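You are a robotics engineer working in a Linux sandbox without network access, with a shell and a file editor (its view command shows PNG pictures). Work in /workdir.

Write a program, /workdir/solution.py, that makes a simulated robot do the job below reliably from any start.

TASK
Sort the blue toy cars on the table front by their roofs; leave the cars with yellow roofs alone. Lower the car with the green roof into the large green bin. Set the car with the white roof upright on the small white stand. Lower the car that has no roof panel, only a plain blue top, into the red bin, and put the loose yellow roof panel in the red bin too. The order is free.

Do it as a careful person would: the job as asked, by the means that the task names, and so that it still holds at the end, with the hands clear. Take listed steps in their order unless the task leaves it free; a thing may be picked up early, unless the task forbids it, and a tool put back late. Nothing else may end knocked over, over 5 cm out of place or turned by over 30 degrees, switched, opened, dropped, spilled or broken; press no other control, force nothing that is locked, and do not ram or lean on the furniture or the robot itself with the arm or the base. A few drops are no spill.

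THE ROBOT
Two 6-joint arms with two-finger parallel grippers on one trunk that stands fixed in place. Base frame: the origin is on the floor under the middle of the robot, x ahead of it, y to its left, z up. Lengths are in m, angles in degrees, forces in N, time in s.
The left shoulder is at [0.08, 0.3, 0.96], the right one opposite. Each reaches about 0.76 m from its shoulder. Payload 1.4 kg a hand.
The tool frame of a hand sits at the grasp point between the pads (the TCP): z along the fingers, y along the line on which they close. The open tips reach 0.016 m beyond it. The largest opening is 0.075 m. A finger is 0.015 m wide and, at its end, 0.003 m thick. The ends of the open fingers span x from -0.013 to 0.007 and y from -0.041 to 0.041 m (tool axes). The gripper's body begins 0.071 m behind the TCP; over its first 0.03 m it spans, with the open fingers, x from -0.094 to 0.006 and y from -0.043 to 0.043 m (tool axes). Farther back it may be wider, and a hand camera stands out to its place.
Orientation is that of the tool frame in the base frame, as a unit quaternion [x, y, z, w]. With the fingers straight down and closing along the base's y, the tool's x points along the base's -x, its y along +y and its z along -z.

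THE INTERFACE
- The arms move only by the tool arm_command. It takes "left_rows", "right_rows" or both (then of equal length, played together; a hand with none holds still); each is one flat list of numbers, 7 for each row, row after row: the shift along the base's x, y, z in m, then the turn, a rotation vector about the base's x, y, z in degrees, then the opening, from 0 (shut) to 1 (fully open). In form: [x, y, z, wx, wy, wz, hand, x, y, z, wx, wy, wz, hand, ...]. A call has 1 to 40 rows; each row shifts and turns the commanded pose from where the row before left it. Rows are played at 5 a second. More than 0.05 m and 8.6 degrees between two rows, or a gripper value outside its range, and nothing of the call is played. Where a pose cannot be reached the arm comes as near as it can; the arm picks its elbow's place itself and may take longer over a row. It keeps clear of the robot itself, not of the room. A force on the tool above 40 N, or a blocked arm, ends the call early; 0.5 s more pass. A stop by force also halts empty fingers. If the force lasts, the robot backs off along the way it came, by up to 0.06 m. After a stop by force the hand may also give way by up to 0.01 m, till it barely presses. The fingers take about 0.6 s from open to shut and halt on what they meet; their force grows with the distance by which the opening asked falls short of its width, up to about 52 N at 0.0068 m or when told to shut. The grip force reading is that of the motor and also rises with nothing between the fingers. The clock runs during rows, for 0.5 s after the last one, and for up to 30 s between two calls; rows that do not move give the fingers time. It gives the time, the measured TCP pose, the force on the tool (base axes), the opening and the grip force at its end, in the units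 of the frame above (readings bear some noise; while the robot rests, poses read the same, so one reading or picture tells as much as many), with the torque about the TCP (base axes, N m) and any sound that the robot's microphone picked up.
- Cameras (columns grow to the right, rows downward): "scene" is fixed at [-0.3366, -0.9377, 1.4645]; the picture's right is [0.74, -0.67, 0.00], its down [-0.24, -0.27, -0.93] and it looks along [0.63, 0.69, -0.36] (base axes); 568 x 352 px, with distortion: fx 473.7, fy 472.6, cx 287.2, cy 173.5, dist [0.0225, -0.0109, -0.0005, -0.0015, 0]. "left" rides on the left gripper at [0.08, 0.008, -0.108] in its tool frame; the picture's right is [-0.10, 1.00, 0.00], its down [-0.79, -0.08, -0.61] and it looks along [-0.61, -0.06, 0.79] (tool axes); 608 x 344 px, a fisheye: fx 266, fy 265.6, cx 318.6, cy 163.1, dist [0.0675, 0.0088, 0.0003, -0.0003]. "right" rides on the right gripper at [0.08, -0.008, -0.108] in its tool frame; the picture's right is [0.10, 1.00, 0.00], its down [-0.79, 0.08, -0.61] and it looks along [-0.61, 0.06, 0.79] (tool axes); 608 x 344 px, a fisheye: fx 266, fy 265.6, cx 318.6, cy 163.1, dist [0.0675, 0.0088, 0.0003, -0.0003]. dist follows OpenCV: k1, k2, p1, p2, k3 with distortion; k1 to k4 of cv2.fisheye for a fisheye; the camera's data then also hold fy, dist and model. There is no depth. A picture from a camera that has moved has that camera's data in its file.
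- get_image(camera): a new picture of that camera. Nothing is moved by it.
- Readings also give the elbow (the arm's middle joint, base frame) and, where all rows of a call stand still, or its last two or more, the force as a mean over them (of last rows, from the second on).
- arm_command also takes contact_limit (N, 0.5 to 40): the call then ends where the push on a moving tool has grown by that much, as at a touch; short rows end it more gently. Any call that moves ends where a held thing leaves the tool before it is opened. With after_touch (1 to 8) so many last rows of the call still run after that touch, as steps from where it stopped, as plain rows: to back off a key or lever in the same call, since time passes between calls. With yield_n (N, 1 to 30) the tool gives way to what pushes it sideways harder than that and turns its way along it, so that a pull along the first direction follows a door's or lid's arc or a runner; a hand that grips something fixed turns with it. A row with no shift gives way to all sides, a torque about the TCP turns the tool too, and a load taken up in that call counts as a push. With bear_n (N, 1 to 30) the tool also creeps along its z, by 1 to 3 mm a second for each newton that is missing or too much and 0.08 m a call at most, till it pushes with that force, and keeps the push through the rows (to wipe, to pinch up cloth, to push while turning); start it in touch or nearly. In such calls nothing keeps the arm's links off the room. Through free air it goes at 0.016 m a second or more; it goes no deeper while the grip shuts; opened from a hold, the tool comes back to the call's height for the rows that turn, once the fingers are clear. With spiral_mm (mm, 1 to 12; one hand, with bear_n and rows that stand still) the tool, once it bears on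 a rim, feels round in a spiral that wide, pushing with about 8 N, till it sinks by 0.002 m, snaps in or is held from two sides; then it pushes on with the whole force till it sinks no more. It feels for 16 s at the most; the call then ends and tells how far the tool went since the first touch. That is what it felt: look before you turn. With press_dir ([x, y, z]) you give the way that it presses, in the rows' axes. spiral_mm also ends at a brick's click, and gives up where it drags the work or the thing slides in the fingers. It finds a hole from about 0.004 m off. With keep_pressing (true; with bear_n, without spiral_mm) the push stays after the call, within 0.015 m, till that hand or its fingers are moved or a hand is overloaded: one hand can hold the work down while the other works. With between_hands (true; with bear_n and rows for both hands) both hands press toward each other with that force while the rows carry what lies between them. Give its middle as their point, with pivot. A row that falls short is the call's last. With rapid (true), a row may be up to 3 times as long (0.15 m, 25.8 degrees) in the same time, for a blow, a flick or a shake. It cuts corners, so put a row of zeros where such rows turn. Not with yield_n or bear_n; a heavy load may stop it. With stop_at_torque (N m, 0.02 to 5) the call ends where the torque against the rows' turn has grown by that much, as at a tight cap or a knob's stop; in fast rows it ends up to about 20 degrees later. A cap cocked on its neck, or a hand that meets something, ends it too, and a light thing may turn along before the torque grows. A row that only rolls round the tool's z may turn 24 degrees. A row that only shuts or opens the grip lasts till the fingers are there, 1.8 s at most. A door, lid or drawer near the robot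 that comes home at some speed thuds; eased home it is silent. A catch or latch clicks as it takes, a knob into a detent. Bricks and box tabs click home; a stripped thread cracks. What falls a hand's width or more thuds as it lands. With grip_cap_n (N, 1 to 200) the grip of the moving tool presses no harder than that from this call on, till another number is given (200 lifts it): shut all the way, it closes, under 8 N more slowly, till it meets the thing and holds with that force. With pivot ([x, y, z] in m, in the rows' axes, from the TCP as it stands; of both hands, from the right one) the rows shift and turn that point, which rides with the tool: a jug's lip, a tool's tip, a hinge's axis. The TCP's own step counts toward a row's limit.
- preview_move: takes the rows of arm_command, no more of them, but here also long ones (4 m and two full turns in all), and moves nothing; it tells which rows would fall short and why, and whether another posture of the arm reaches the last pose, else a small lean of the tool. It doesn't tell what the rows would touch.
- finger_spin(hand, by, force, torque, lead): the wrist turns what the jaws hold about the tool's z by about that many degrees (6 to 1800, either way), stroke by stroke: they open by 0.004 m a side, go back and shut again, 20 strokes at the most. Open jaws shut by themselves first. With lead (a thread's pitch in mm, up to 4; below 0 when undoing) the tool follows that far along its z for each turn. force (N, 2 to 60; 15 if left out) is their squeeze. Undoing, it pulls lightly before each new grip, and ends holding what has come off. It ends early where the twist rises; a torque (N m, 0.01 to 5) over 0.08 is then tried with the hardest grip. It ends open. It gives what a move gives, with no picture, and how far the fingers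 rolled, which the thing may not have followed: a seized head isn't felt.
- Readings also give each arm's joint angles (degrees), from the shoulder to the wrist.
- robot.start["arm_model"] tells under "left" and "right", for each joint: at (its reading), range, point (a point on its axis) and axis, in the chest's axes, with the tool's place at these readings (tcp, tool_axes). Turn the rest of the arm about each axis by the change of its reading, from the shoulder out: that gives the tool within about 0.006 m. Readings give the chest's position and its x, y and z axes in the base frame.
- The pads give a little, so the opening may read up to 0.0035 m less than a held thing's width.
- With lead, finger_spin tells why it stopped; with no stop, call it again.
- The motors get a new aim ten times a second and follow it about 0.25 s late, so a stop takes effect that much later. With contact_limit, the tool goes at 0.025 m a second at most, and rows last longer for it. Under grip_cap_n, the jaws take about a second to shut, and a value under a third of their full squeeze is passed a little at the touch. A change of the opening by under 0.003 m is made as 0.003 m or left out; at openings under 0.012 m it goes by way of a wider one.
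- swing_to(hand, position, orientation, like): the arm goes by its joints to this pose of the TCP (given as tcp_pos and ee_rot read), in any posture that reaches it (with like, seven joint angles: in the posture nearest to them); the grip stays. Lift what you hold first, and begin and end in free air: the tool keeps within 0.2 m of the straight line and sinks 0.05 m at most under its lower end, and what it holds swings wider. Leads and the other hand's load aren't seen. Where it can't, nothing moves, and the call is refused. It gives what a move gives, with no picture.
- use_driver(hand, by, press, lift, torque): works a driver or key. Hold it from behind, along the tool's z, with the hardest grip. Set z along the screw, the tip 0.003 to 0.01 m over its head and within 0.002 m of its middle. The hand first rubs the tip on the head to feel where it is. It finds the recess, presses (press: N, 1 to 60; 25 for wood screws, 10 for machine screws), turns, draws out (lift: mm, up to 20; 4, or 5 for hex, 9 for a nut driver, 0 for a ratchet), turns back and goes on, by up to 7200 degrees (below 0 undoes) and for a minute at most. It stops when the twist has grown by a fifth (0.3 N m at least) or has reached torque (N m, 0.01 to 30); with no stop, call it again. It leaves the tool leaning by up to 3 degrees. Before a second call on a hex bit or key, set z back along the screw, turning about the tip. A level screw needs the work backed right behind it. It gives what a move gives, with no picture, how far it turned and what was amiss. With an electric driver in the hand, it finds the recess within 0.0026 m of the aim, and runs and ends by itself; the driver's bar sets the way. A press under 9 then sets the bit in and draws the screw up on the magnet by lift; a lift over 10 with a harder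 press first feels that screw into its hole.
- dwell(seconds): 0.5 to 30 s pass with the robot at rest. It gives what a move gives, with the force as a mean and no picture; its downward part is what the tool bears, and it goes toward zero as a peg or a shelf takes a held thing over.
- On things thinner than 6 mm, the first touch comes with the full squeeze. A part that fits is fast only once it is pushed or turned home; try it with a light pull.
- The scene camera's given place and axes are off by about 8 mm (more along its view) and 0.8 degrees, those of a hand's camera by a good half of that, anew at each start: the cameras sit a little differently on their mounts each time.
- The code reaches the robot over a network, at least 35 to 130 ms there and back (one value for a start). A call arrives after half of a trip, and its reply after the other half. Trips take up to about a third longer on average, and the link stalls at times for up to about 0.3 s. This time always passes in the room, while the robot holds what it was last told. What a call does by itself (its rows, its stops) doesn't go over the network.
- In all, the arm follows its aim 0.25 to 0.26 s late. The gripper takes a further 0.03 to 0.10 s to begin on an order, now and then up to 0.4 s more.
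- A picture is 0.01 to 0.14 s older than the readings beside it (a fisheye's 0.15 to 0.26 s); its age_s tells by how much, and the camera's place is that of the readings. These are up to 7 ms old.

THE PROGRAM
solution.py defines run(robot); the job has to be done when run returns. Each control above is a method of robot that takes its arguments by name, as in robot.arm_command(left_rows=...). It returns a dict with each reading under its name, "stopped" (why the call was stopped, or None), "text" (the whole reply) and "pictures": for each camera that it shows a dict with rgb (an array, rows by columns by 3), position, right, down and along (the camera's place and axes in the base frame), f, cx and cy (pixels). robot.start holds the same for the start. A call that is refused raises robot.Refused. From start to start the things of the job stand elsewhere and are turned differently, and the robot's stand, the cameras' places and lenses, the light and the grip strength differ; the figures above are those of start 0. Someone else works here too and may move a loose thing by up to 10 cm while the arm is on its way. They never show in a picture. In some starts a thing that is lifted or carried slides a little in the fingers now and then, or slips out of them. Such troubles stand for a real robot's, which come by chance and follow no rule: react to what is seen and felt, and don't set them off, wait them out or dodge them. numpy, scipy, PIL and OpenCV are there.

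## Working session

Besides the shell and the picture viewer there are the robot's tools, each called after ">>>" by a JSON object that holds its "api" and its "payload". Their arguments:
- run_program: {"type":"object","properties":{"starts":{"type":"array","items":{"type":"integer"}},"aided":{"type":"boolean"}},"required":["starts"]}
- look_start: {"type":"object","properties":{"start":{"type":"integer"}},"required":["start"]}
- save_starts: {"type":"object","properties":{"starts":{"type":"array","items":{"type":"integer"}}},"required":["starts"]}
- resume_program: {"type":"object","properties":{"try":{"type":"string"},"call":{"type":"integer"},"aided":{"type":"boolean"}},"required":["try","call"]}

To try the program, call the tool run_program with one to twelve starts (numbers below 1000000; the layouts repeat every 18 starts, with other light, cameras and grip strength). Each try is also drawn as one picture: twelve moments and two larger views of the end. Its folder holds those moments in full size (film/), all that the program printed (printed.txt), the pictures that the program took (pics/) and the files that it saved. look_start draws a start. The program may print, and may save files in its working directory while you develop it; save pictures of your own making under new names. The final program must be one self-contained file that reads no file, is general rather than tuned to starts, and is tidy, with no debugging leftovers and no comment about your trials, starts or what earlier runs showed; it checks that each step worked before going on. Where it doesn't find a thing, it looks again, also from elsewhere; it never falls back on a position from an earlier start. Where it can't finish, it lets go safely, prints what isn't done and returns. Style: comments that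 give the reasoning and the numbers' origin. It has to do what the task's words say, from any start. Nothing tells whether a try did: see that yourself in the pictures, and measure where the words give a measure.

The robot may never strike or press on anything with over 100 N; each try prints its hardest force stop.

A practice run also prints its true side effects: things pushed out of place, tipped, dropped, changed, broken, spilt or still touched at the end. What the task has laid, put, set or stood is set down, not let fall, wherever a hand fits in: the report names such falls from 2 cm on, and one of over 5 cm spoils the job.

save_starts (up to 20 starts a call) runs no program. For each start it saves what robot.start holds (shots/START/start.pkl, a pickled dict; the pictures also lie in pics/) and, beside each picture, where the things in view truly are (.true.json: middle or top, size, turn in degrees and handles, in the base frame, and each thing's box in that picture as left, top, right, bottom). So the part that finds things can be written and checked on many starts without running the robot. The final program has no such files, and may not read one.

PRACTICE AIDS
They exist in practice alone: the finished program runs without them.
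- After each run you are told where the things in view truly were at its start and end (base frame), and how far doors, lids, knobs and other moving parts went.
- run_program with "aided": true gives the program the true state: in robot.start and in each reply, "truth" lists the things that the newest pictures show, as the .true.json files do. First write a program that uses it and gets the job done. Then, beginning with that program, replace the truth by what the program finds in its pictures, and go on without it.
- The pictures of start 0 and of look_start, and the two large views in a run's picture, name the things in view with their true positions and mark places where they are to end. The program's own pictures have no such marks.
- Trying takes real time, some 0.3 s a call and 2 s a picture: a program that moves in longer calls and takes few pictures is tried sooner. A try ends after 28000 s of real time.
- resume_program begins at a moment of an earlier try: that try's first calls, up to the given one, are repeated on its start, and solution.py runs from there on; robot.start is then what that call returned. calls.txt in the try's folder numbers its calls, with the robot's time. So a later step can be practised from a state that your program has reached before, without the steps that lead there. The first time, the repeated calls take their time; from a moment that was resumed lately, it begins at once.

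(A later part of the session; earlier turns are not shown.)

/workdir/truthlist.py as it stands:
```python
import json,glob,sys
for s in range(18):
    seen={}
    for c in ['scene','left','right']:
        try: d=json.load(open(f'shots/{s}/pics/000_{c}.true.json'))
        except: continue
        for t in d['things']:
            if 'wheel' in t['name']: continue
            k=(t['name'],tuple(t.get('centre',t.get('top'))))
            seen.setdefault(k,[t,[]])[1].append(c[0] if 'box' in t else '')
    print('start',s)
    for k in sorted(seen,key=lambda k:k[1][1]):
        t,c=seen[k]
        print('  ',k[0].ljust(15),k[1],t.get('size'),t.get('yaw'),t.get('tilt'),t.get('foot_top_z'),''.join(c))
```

View /workdir/v/all0.png

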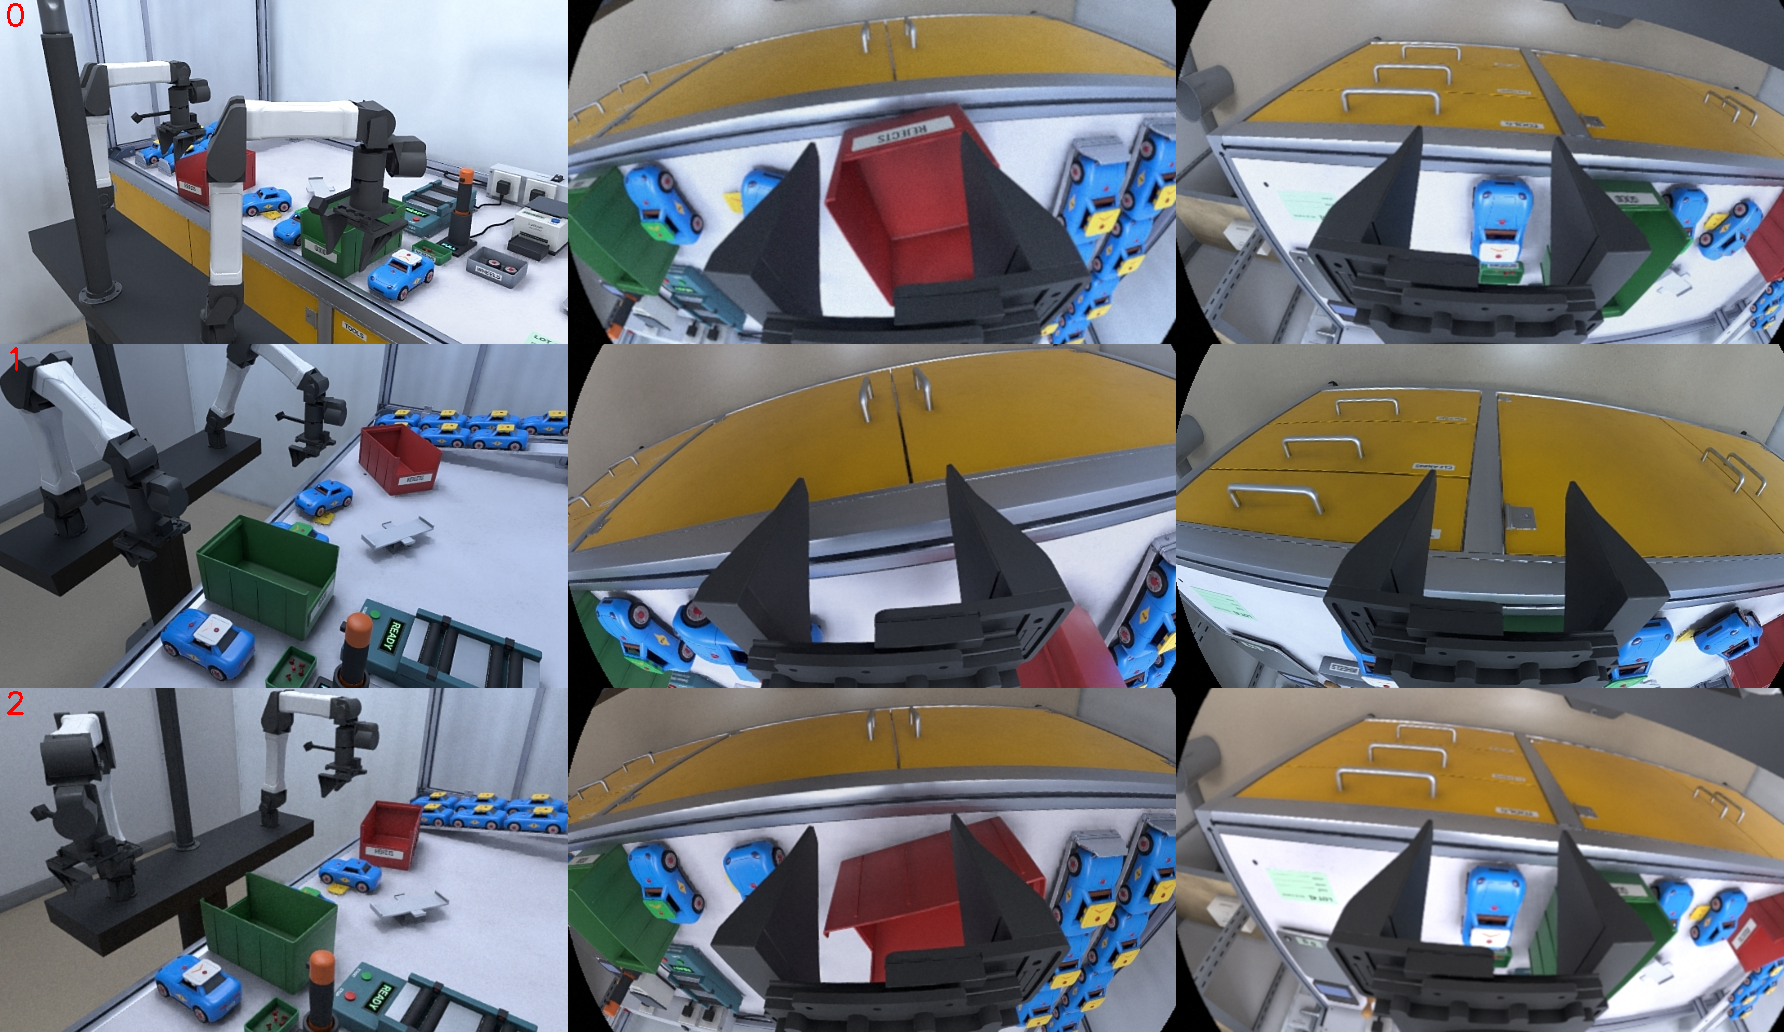

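View /workdir/v/all2.png

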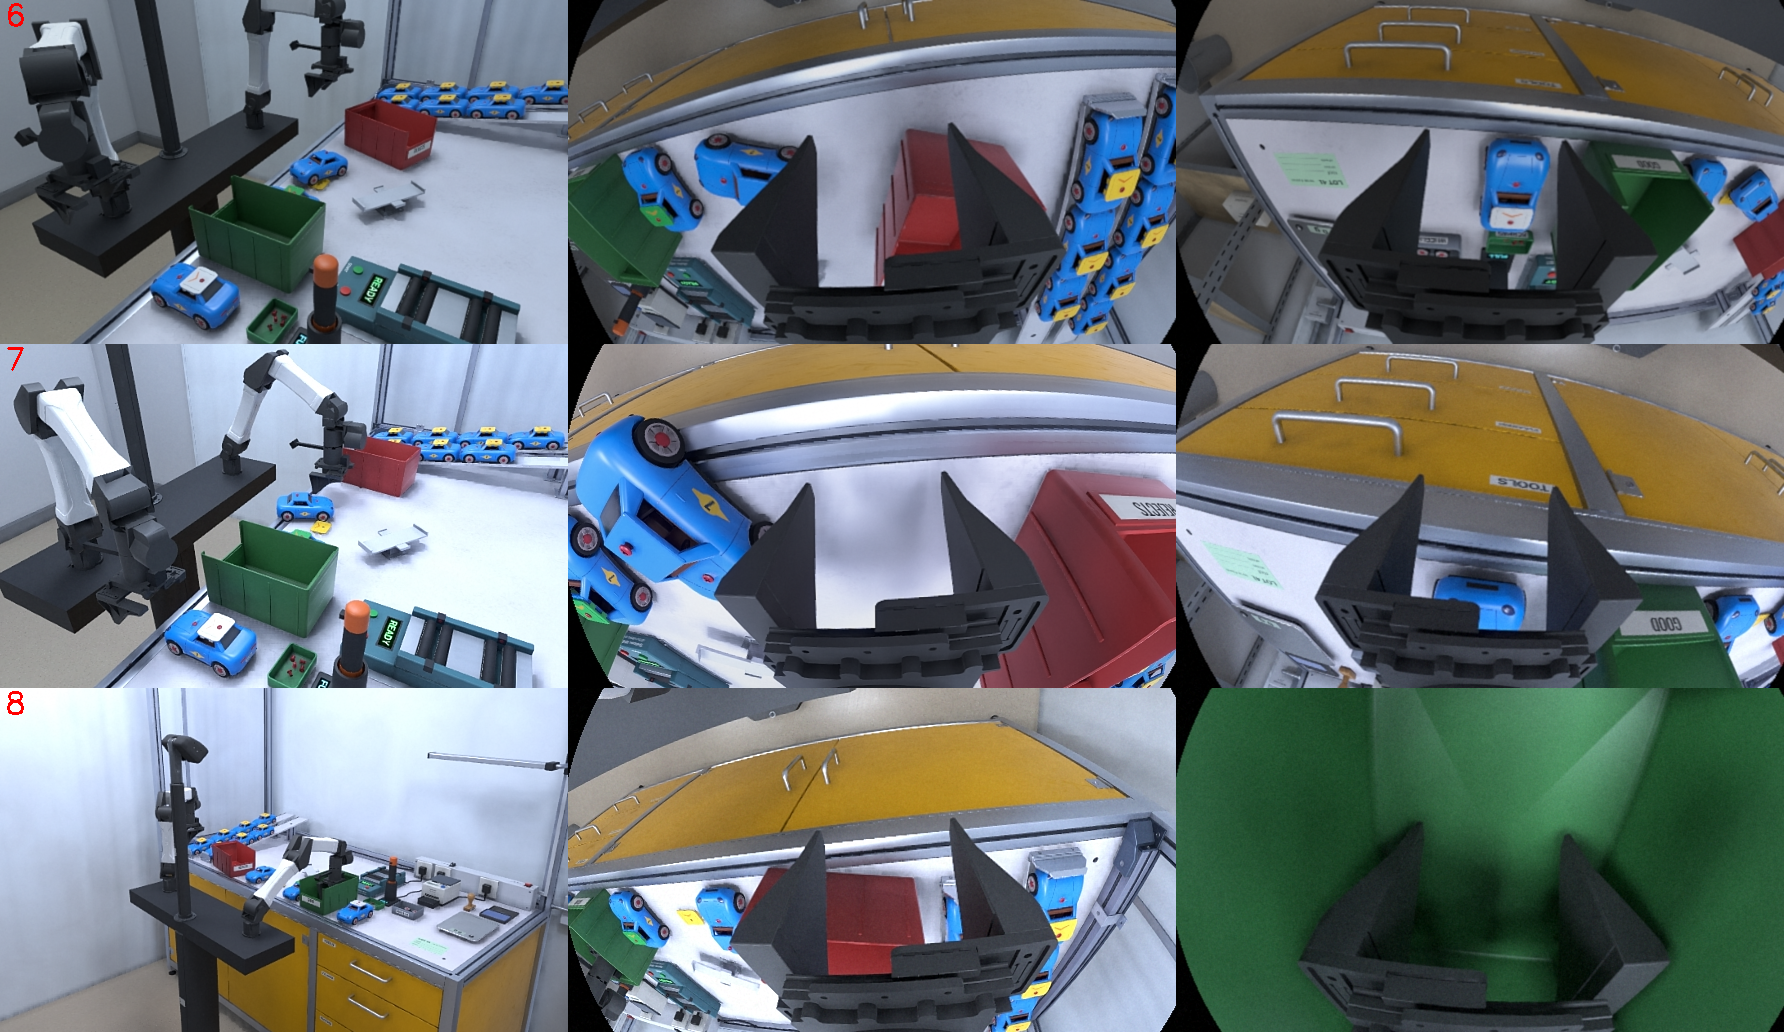

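View /workdir/v/all1.png

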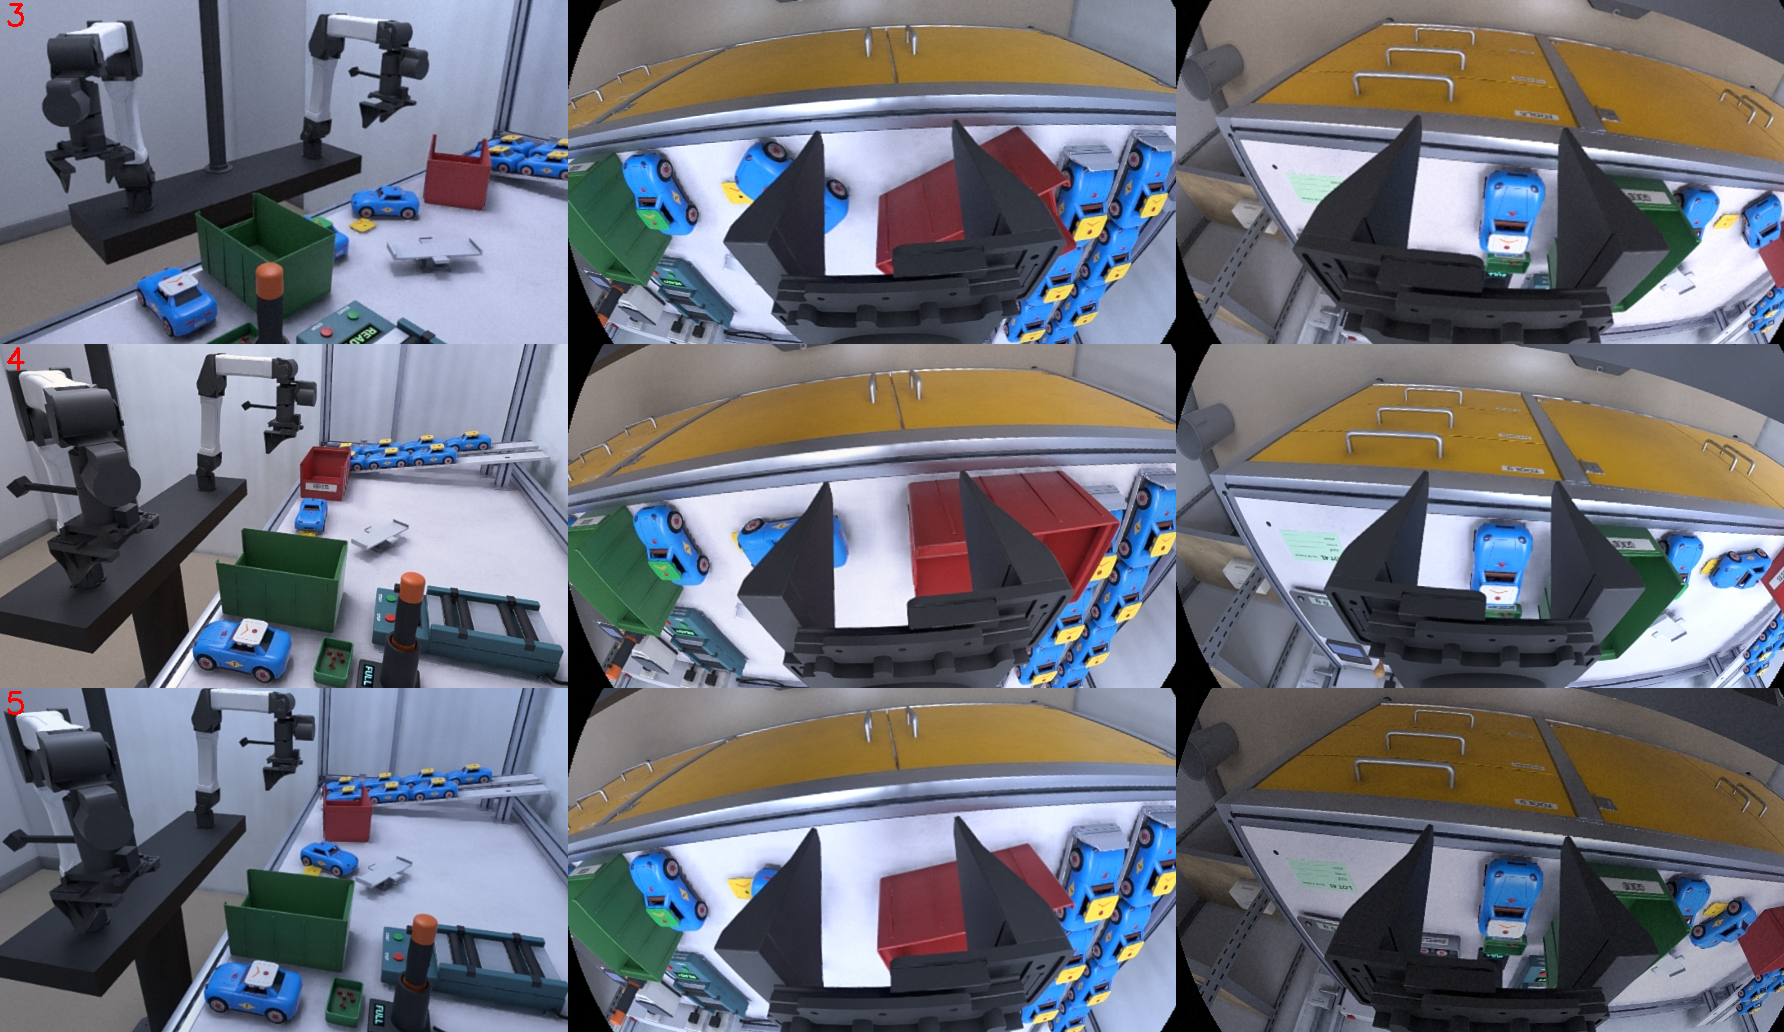

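View /workdir/v/all3.png

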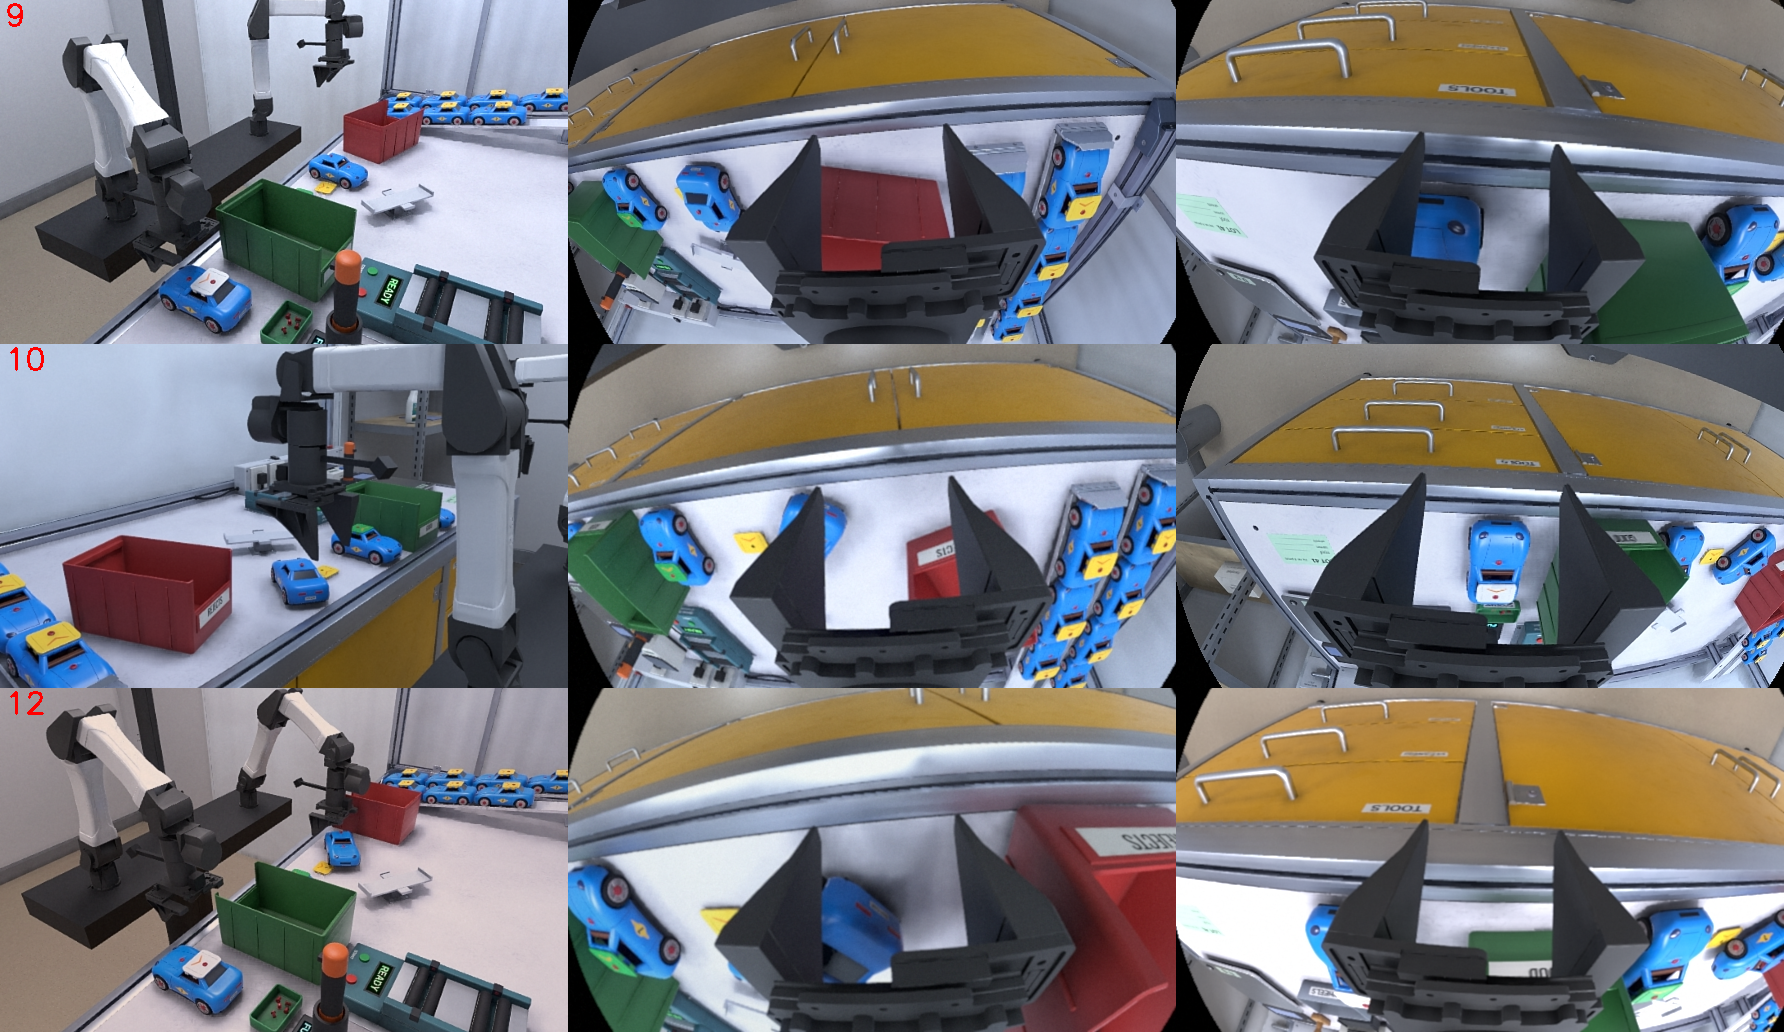

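View /workdir/v/all4.png

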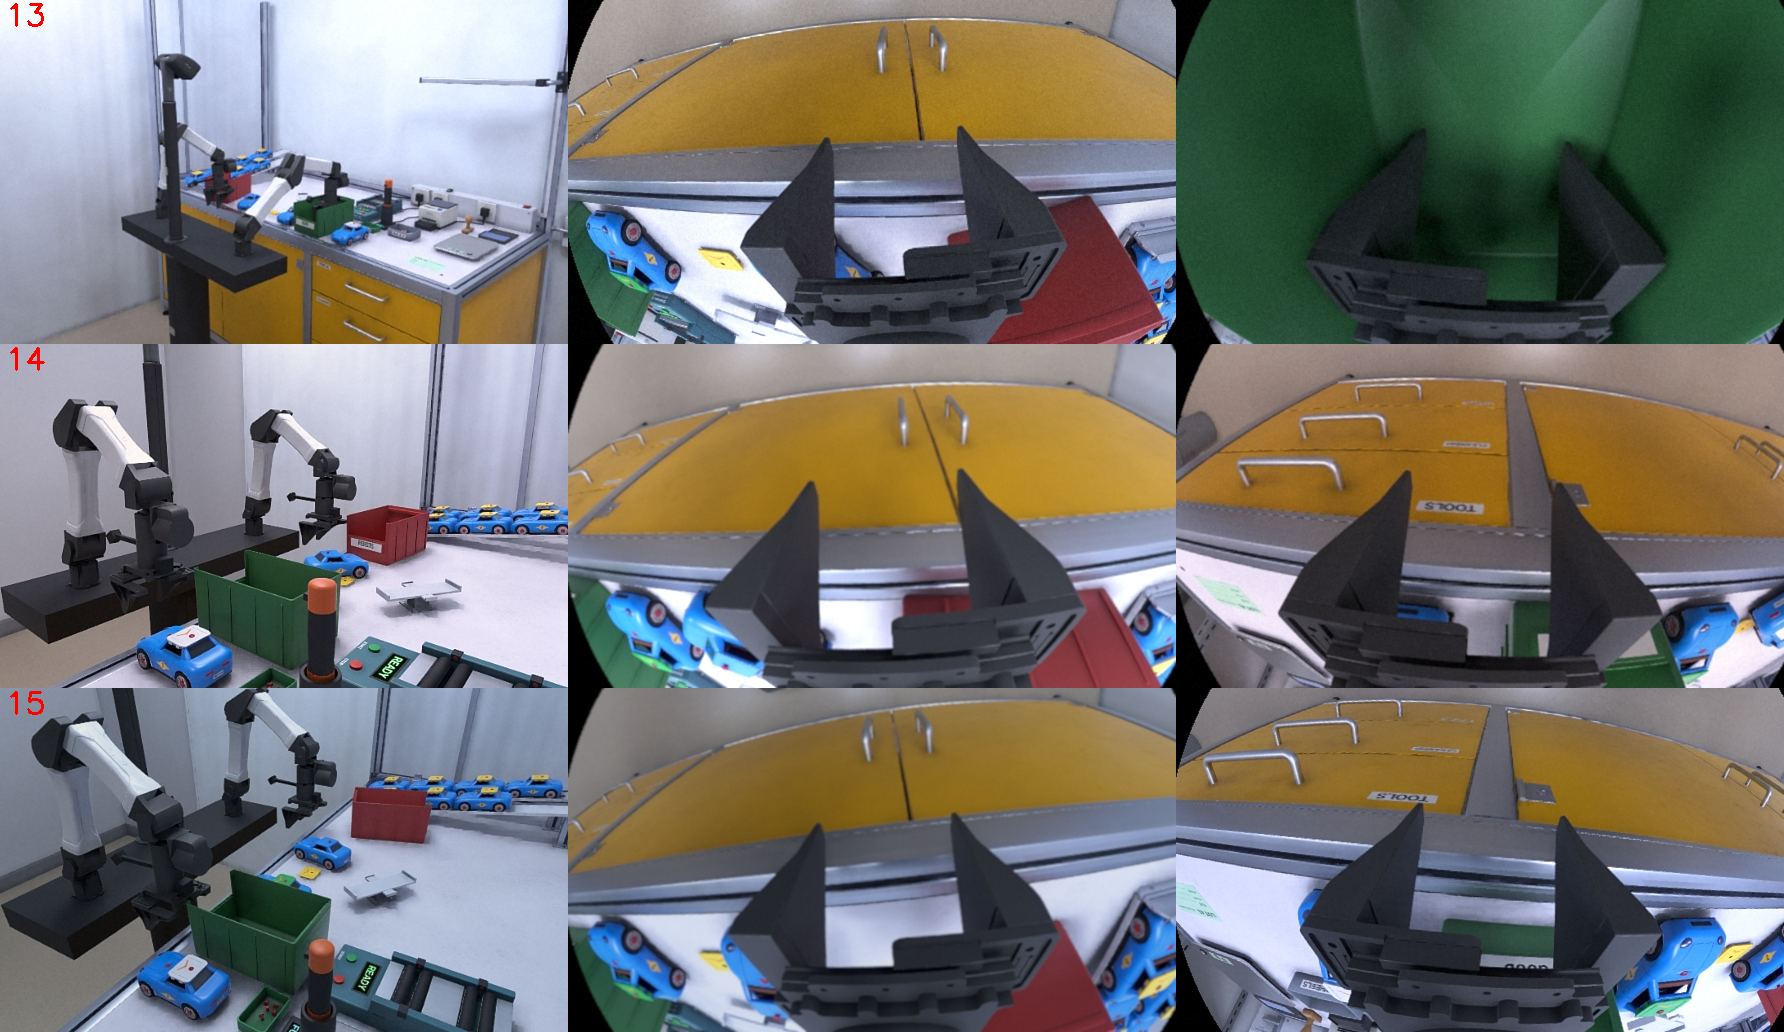

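>>> {"api": "save_starts", "payload": {"starts": [18,19,20,26,29,32,47,1001,100001]}}

```text
shots/18: start.pkl, pics/000_scene.true.json, pics/000_right.true.json, pics/000_left.true.json
shots/19: start.pkl, pics/000_scene.true.json, pics/000_right.true.json, pics/000_left.true.json
shots/20: start.pkl, pics/000_scene.true.json, pics/000_right.true.json, pics/000_left.true.json
shots/26: start.pkl, pics/000_scene.true.json, pics/000_right.true.json, pics/000_left.true.json
start 29: the simulator could not run this start; take another
shots/32: start.pkl, pics/000_scene.true.json, pics/000_right.true.json, pics/000_left.true.json
shots/47: start.pkl, pics/000_scene.true.json, pics/000_right.true.json, pics/000_left.true.json
start 1001: the simulator could not run this start; take another
start 100001: the simulator could not run this start; take another
```

>>> {"api": "look_start", "payload": {"start": 1}}

```text
time: 0.0
left_tcp_pos: [0.3973, 0.2993, 0.8846]
left_ee_rot: [0.005, 1.0, 0.003, 0.001]
left_wrist_force: [0.3, 0.3, 0.7]
left_wrist_torque: [0.0, -0.03, 0.01]
left_gripper_width: 0.0749
left_gripper_force: 0.0
left_joint angles: [0.4, 26.8, 0.0, 93.3, 59.9, 90.4, -0.2]
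left_elbow: [0.1991, 0.299, 1.1961]
right_tcp_pos: [0.3056, -0.2983, 0.884]
right_ee_rot: [-0.004, 1.0, 0.003, 0.0]
right_wrist_force: [-0.2, 0.4, 0.4]
right_wrist_torque: [0.01, -0.02, 0.0]
right_gripper_width: 0.0749
right_gripper_force: 0.1
right_joint angles: [0.2, 8.1, 0.0, 118.4, 53.6, 89.6, -0.3]
right_elbow: [0.1169, -0.2999, 1.2211]
chest position: [0.0001, 0.0, 0.9597]
chest axes: [[1.0, 0.0, 0.0], [0.0, 1.0, 0.0], [0.0, 0.0, 1.0]]
pictures: runs/003_start1/pics/000_scene.png, runs/003_start1/pics/000_right.png, runs/003_start1/pics/000_left.png
```

```bash
cd /workdir; sed -i 's/for s in range(18)/for s in map(int,sys.argv[1:])/' truthlist.py; python3 truthlist.py 18 19 20 26 32 47 | grep -v screw; python3 -c "
import pickle,cv2,numpy as np
for s in [18,19,20,26,32,47]:
    d=pickle.load(open(f'shots/{s}/start.pkl','rb'))
    P=d['pictures']
    print(s,d['left_tcp_pos'],d['right_tcp_pos'],P['scene']['position'],P['scene']['f'],P['scene']['rgb'].shape,P['left']['f'],P['left']['cx'],P['left']['dist'],P['left']['rgb'].shape)
"
```

```text
start 18
   toy car         (0.475, -0.42, 0.885) [0.084, 0.164, 0.054] -90.0 0 [0.857, 0.912] slr
   car roof        (0.492, -0.42, 0.911) [0.057, 0.045, 0.007] -90.0 0 [0.908, 0.915] sr
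   good parts bin  (0.505, -0.25, 0.912) [0.15, 0.235, 0.125] -90.0 0 [0.85, 0.975] slr
   toy car         (0.475, -0.095, 0.885) [0.084, 0.164, 0.054] -90.0 0 [0.857, 0.912] slr
   car stand       (0.687, 0.042, 0.888) [0.09, 0.12] -35.0 None None slr
   car roof        (0.492, 0.057, 0.853) [0.057, 0.045, 0.007] -91.0 0 [0.85, 0.857] slr
   toy car         (0.508, 0.109, 0.885) [0.084, 0.164, 0.054] -114.0 0 [0.857, 0.912] slr
   reject bin      (0.487, 0.335, 0.912) [0.15, 0.235, 0.125] -81.0 0 [0.85, 0.975] slr
   car roof        (0.532, 0.611, 0.933) [0.057, 0.045, 0.007] -90.0 9 [0.926, 0.94] sl
   toy car         (0.519, 0.612, 0.904) [0.084, 0.164, 0.054] -90.0 9 [0.864, 0.944] sl
start 19
   toy car         (0.575, -0.42, 0.885) [0.084, 0.164, 0.054] -90.0 0 [0.857, 0.912] sl
   car roof        (0.592, -0.42, 0.911) [0.057, 0.045, 0.007] -90.0 0 [0.908, 0.915] s
   good parts bin  (0.604, -0.255, 0.912) [0.15, 0.235, 0.125] 90.0 0 [0.85, 0.975] slr
   toy car         (0.575, -0.095, 0.885) [0.084, 0.164, 0.054] -90.0 0 [0.857, 0.912] slr
   car stand       (0.787, 0.042, 0.888) [0.09, 0.12] -35.0 None None slr
   car roof        (0.588, 0.06, 0.853) [0.057, 0.045, 0.007] -90.0 0 [0.85, 0.857] sr
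   toy car         (0.561, 0.118, 0.888) [0.084, 0.164, 0.054] -24.0 4 [0.855, 0.92] slr
   reject bin      (0.682, 0.392, 0.912) [0.15, 0.235, 0.125] 44.0 0 [0.85, 0.975] slr
start 20
   toy car         (0.475, -0.42, 0.885) [0.084, 0.164, 0.054] -90.0 0 [0.857, 0.912] slr
   car roof        (0.492, -0.42, 0.911) [0.057, 0.045, 0.007] -90.0 0 [0.908, 0.915] sr
   good parts bin  (0.505, -0.25, 0.912) [0.15, 0.235, 0.125] -90.0 0 [0.85, 0.975] slr
   toy car         (0.475, -0.095, 0.885) [0.084, 0.164, 0.054] -90.0 0 [0.857, 0.912] slr
   car stand       (0.687, 0.042, 0.888) [0.09, 0.12] -35.0 None None sr
   car roof        (0.488, 0.06, 0.853) [0.057, 0.045, 0.007] -88.0 0 [0.85, 0.857] slr
   toy car         (0.49, 0.113, 0.885) [0.084, 0.164, 0.054] -82.0 0 [0.857, 0.912] slr
   reject bin      (0.498, 0.354, 0.912) [0.15, 0.235, 0.125] 15.0 0 [0.85, 0.975] slr
   car roof        (0.532, 0.611, 0.933) [0.057, 0.045, 0.007] -90.0 9 [0.926, 0.94] sl
   toy car         (0.519, 0.612, 0.904) [0.084, 0.164, 0.054] -90.0 9 [0.864, 0.944] sl
start 26
   toy car         (0.475, -0.47, 0.885) [0.084, 0.164, 0.054] -90.0 0 [0.857, 0.912] sl
   car roof        (0.492, -0.47, 0.911) [0.057, 0.045, 0.007] -90.0 0 [0.908, 0.915] s
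   parts tray      (0.632, -0.45, 0.862) [0.085, 0.055, 0.024] -92.0 0 [0.85, 0.874] s
   good parts bin  (0.506, -0.296, 0.912) [0.15, 0.235, 0.125] -89.0 0 [0.85, 0.975] slr
   start button    (0.719, -0.285, 0.887) None None None None l
   toy car         (0.475, -0.145, 0.885) [0.084, 0.164, 0.054] -90.0 0 [0.857, 0.912] sl
   car roof        (0.492, -0.145, 0.911) [0.057, 0.045, 0.007] -90.0 0 [0.908, 0.915] sl
   car stand       (0.687, -0.008, 0.888) [0.09, 0.12] -35.0 None None sl
   car roof        (0.488, 0.01, 0.853) [0.057, 0.045, 0.007] -90.0 0 [0.85, 0.857] l
   toy car         (0.483, 0.137, 0.885) [0.084, 0.164, 0.054] -92.0 0 [0.857, 0.912] sl
   reject bin      (0.472, 0.352, 0.912) [0.15, 0.235, 0.125] -13.0 0 [0.85, 0.975] sl
start 32
   toy car         (0.525, -0.37, 0.885) [0.084, 0.164, 0.054] -90.0 0 [0.857, 0.912] s
   car roof        (0.542, -0.37, 0.911) [0.057, 0.045, 0.007] -90.0 0 [0.908, 0.915] s
   good parts bin  (0.555, -0.2, 0.912) [0.15, 0.235, 0.125] -90.0 0 [0.85, 0.975] slr
   toy car         (0.525, -0.045, 0.885) [0.084, 0.164, 0.054] -90.0 0 [0.857, 0.912] slr
   car stand       (0.737, 0.092, 0.888) [0.09, 0.12] -35.0 None None slr
   car roof        (0.538, 0.11, 0.853) [0.057, 0.045, 0.007] -91.0 0 [0.85, 0.857] sr
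   toy car         (0.496, 0.145, 0.885) [0.084, 0.164, 0.054] 141.0 0 [0.857, 0.912] slr
   reject bin      (0.518, 0.412, 0.912) [0.15, 0.235, 0.125] -7.0 0 [0.85, 0.975] slr
start 47
   toy car         (0.425, -0.42, 0.885) [0.084, 0.164, 0.054] -90.0 0 [0.857, 0.912] sr
   car roof        (0.442, -0.42, 0.911) [0.057, 0.045, 0.007] -90.0 0 [0.908, 0.915] s
   good parts bin  (0.468, -0.247, 0.912) [0.15, 0.235, 0.125] 80.0 0 [0.85, 0.975] slr
   toy car         (0.425, -0.095, 0.885) [0.084, 0.164, 0.054] -90.0 0 [0.857, 0.912] slr
   car stand       (0.637, 0.042, 0.888) [0.09, 0.12] -35.0 None None sl
   car roof        (0.437, 0.051, 0.853) [0.057, 0.045, 0.007] -96.0 0 [0.85, 0.857] slr
   toy car         (0.422, 0.15, 0.885) [0.084, 0.164, 0.054] 127.0 0 [0.857, 0.912] slr
   reject bin      (0.48, 0.334, 0.912) [0.15, 0.235, 0.125] -89.0 0 [0.85, 0.975] slr
18 [0.3061, 0.3025, 1.0331] [0.2389, -0.4622, 1.0345] [-0.4128 -0.9236  1.2837] 473.7 (352, 568, 3) 266.0 318.6 [ 0.0675  0.0088  0.0003 -0.0003] (344, 608, 3)
19 [0.3976, 0.2973, 0.8854] [0.3058, -0.3004, 0.8846] [ 1.1671 -0.6988  1.3226] 418.8 (352, 568, 3) 266.0 318.6 [ 0.0675  0.0088  0.0003 -0.0003] (344, 608, 3)
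20 [0.3062, 0.2998, 1.0325] [0.2371, -0.4639, 1.0345] [ 0.4992 -0.24    2.0211] 319.8 (352, 568, 3) 266.0 318.6 [ 0.0675  0.0088  0.0003 -0.0003] (344, 608, 3)
26 [0.2364, 0.4628, 1.0347] [0.4972, -0.298, 0.8751] [-0.3713 -0.922   1.5317] 473.7 (352, 568, 3) 266.0 318.6 [ 0.0675  0.0088  0.0003 -0.0003] (344, 608, 3)
32 [0.307, 0.2993, 0.8853] [0.3069, -0.3006, 0.8845] [ 0.4666 -0.8059  1.4527] 384.5 (352, 568, 3) 266.0 318.6 [ 0.0675  0.0088  0.0003 -0.0003] (344, 608, 3)
47 [0.2369, 0.4627, 1.0344] [0.2979, -0.3803, 0.8871] [ 0.6909 -0.8425  1.4382] 389.1 (352, 568, 3) 266.0 318.6 [ 0.0675  0.0088  0.0003 -0.0003] (344, 608, 3)
```

View /workdir/runs/003_start1/pics/000_scene.png

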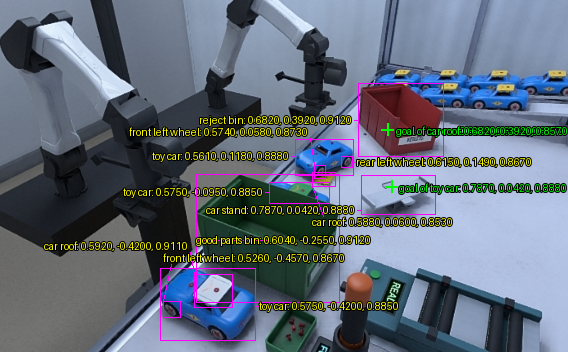

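```bash
cd /workdir; mkdir -p dev; cat > dev/kin.py <<'E'
import numpy as np
from scipy.spatial.transform import Rotation as Rot

def rot(v):
    return Rot.from_rotvec(v).as_matrix()

def tool(yaw, tilt, roll=0.0):
    "fingers down, leaning by tilt toward heading yaw, then rolled about own z"
    D = np.diag([-1.0, 1.0, -1.0])
    return Rot.from_euler('ZY', [yaw, -tilt], degrees=True).as_matrix() @ D @ Rot.from_euler('z', roll, degrees=True).as_matrix()

class Kin:
    def __init__(s, m, chest):
        idx=[0,1,3,4,5,6]
        s.at=np.radians(np.array(m['at'])[idx]); s.rng=np.radians(np.array(m['range'])[idx])
        s.pt=np.array(m['point'])[idx]+chest; s.ax=np.array(m['axis'])[idx]; s.ax/=np.linalg.norm(s.ax,axis=1)[:,None]
        s.tcp=np.array(m['tcp'])+chest; s.R=Rot.from_matrix(np.array(m['tool_axes']).T).as_matrix()
    def fk(s,q):
        R=np.eye(3); t=np.zeros(3); P=[];A=[]
        for i in range(6):
            p=R@s.pt[i]+t; a=R@s.ax[i]; P.append(p); A.append(a)
            Q=rot(a*(q[i]-s.at[i])); R=Q@R; t=Q@(t-p)+p
        return R@s.tcp+t, R@s.R, np.array(P), np.array(A)
    def ik(s,p,R,q0=None,it=60):
        q=s.at.copy() if q0 is None else np.array(q0)
        for _ in range(it):
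            x,Rx,P,A=s.fk(q)
            e=np.r_[p-x,0.2*Rot.from_matrix(R@Rx.T).as_rotvec()]
            if np.linalg.norm(e)<1e-5: break
            J=np.vstack([np.cross(A,x-P).T,0.2*A.T])
            dq=np.linalg.solve(J.T@J+1e-4*np.eye(6),J.T@e)
            dq*=min(1,0.3/np.abs(dq).max())
            q=np.clip(q+dq,s.rng[:,0],s.rng[:,1])
        return q,np.linalg.norm(e[:3]),np.degrees(np.linalg.norm(e[3:])/0.2)
E
cat > dev/t1.py <<'E'
import pickle,numpy as np,sys
sys.path.insert(0,'dev')
from kin import *
np.set_printoptions(precision=4,suppress=True)
d=pickle.load(open('shots/0/start.pkl','rb'))
for h in ['left','right']:
    K=Kin(d['arm_model'][h],np.array([0,0,0.96]))
    for s in [1,8,13]:
        e=pickle.load(open(f'shots/{s}/start.pkl','rb'))
        q=np.radians(np.array(e[h+'_joint angles'])[[0,1,3,4,5,6]])
        print(h,K.fk(q)[0],e[h+'_tcp_pos'])
    x,R,P,A=K.fk(np.radians([0,0,90,88,90,0]))
    print(x,R,P,A,sep='\n')
K=Kin(d['arm_model']['left'],np.array([0,0,0.96]))
for z in [0.86,0.9,0.94,1.0,1.05,1.1,1.15,1.2]:
  row=[]
  for t in [-20,0,15,30,45,60,70,80]:
    ok=[x for x in np.arange(0.15,0.9,0.01) if K.ik(np.array([x,0.3,z]),tool(0,t),np.radians([0,40,70,40,90,0]))[1]<5e-4]
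    row.append('%d:%.2f-%.2f'%(t,min(ok),max(ok)) if ok else '%d:-'%t)
  print(z,*row)
E
python3 dev/t1.py
```

```text
left [0.3971 0.2989 0.8844] [0.3973, 0.2993, 0.8846]
left [0.2363 0.4626 1.0348] [0.2363, 0.463, 1.0349]
left [0.2986 0.2464 0.8838] [0.2984, 0.2465, 0.884]
[0.2895 0.3    1.0423]
[[-0.9994 -0.0001  0.035 ]
 [-0.0001  1.     -0.0001]
 [-0.035  -0.0001 -0.9994]]
[[0.06   0.3    0.9191]
 [0.08   0.3    0.96  ]
 [0.08   0.2999 1.224 ]
 [0.325  0.3    1.2841]
 [0.3671 0.3    1.2114]
 [0.3288 0.3    1.1748]]
[[ 0.      0.     -1.    ]
 [ 0.      1.      0.    ]
 [ 0.      1.      0.    ]
 [ 0.      1.     -0.    ]
 [ 0.9994 -0.      0.0349]
 [-0.035   0.0001  0.9994]]
right [ 0.3054 -0.2982  0.8836] [0.3056, -0.2983, 0.884]
right [ 0.4974 -0.299   0.8757] [0.4975, -0.2991, 0.8757]
right [ 0.499  -0.2983  0.8778] [0.4989, -0.2983, 0.8773]
[ 0.2894 -0.3     1.0423]
[[-0.9994  0.0001  0.035 ]
 [ 0.0001  1.     -0.    ]
 [-0.035  -0.     -0.9994]]
[[ 0.06   -0.3     0.9191]
 [ 0.08   -0.3     0.96  ]
 [ 0.08   -0.2999  1.224 ]
 [ 0.325  -0.3     1.284 ]
 [ 0.367  -0.3     1.2115]
 [ 0.3288 -0.3     1.1748]]
[[ 0.      0.      1.    ]
 [ 0.0001  1.      0.    ]
 [ 0.0001  1.     -0.    ]
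 [ 0.0001  1.     -0.    ]
 [-0.9994  0.     -0.035 ]
 [ 0.035  -0.0001 -0.9994]]
0.86 -20:0.15-0.42 0:0.15-0.53 15:0.15-0.59 30:0.15-0.66 45:0.19-0.72 60:0.33-0.78 70:0.38-0.80 80:0.46-0.82
0.9 -20:0.15-0.39 0:0.15-0.51 15:0.15-0.58 30:0.15-0.65 45:0.17-0.71 60:0.24-0.77 70:0.35-0.80 80:0.39-0.82
0.94 -20:0.15-0.34 0:0.15-0.48 15:0.15-0.56 30:0.15-0.63 45:0.15-0.70 60:0.22-0.76 70:0.27-0.79 80:0.37-0.82
1.0 -20:- 0:0.16-0.41 15:0.15-0.52 30:0.15-0.60 45:0.15-0.67 60:0.17-0.74 70:0.23-0.78 80:0.27-0.81
1.05 -20:- 0:- 15:0.18-0.47 30:0.15-0.56 45:0.15-0.64 60:0.15-0.72 70:0.18-0.76 80:0.24-0.79
1.1 -20:- 0:- 15:- 30:0.18-0.52 45:0.15-0.60 60:0.15-0.68 70:0.15-0.73 80:0.18-0.77
1.15 -20:- 0:- 15:- 30:0.28-0.42 45:0.17-0.55 60:0.15-0.64 70:0.15-0.70 80:0.15-0.74
1.2 -20:- 0:- 15:- 30:- 45:0.23-0.48 60:0.15-0.59 70:0.15-0.65 80:0.15-0.71
```

```bash
cd /workdir; cat > dev/exlib.py <<'E'
import pickle, time
np.set_printoptions(precision=4,suppress=True,linewidth=160)
class Ex:
    def __init__(s,robot):
        s.r=robot; s.last=robot.start; s.log=[]
        s.cmd={h:s.pose(h) for h in ('left','right')}
        s.g={h:1.0 for h in ('left','right')}
    def pose(s,h):
        return np.array(s.last[h+'_tcp_pos']),Rot.from_quat(s.last[h+'_ee_rot']).as_matrix()
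    def go(s,g=None,step=0.035,ang=7,opt={},**T):
        n=1
        for h,(p,R) in T.items():
            p0,R0=s.cmd[h]
            n=max(n,int(np.ceil(np.linalg.norm(p-p0)/step)),int(np.ceil(np.degrees(Rot.from_matrix(R@R0.T).magnitude())/ang)))
        a={}
        for h,(p,R) in T.items():
            if g is not None: s.g[h]=g
            p0,R0=s.cmd[h]
            row=list((p-p0)/n)+list(Rot.from_matrix(R@R0.T).as_rotvec(degrees=True)/n)+[s.g[h]]
            a[h+'_rows']=[float(v) for v in row*n+[0,0,0,0,0,0,s.g[h]]]
            s.cmd[h]=(np.array(p,float),R)
        s.last=s.r.arm_command(**a,**opt)
        for h in T:
            p,R=s.pose(h)
            print(h,'t',s.last['time'],'p',p,'err',(p-s.cmd[h][0])*1000,Rot.from_matrix(R@s.cmd[h][1].T).as_rotvec(degrees=True),'F',s.last[h+'_wrist_force'],'w',s.last[h+'_gripper_width'],s.last['stopped'],list(s.last.get('pictures',{})))
        return s.last
    def pic(s,cam,tag=''):
        r=s.r.get_image(camera=cam)
        s.log.append(dict(cam=cam,tag=tag,pic=r['pictures'][cam],truth=r.get('truth'),read={k:v for k,v in s.last.items() if k not in('pictures','truth','arm_model')}))
        return r
    def save(s):
        pickle.dump(s.log,open('log.pkl','wb'))
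E
cat > dev/e1.py <<'E'
def run(robot):
    e=Ex(robot)
    A=np.array
    up={h:(e.cmd[h][0]*[1,1,0]+[0,0,1.02],tool(0,10)) for h in e.cmd}
    r=e.go(**up); print(r['text'])
    e.go(left=(A([0.3,0.3,1.08]),tool(0,30)),right=(A([0.3,-0.3,1.08]),tool(0,30)))
    r=e.pic('left'); print(r['text'], list(r)); print(r['truth']); e.pic('right')
    e.go(left=e.cmd['left'],right=e.cmd['right'])
    e.go(left=e.cmd['left'],right=e.cmd['right'])
    e.go(left=(A([0.33,0.2,1.08]),tool(-25,30)),right=(A([0.33,-0.42,1.03]),tool(0,20)),g=0)
    e.pic('left'); e.pic('right')
    e.go(left=(A([0.5,0.2,1.06]),tool(-15,30,60)),right=(A([0.45,-0.42,0.98]),tool(0,30)),g=1)
    e.pic('left'); e.pic('right')
    e.go(left=(A([0.6,0.1,1.0]),tool(-20,40,0)),right=(A([0.47,-0.42,1.0]),tool(-15,20,80)))
    e.pic('left'); e.pic('right')
    e.go(left=(A([0.63,0.07,0.96]),tool(-22,50,0)),right=(A([0.47,-0.46,0.95]),tool(-15,10,-85)))
    e.pic('left'); e.pic('right'); e.pic('scene')
    e.save()
E
cat dev/kin.py dev/exlib.py dev/e1.py > solution.py
```

```text
(no output)
```

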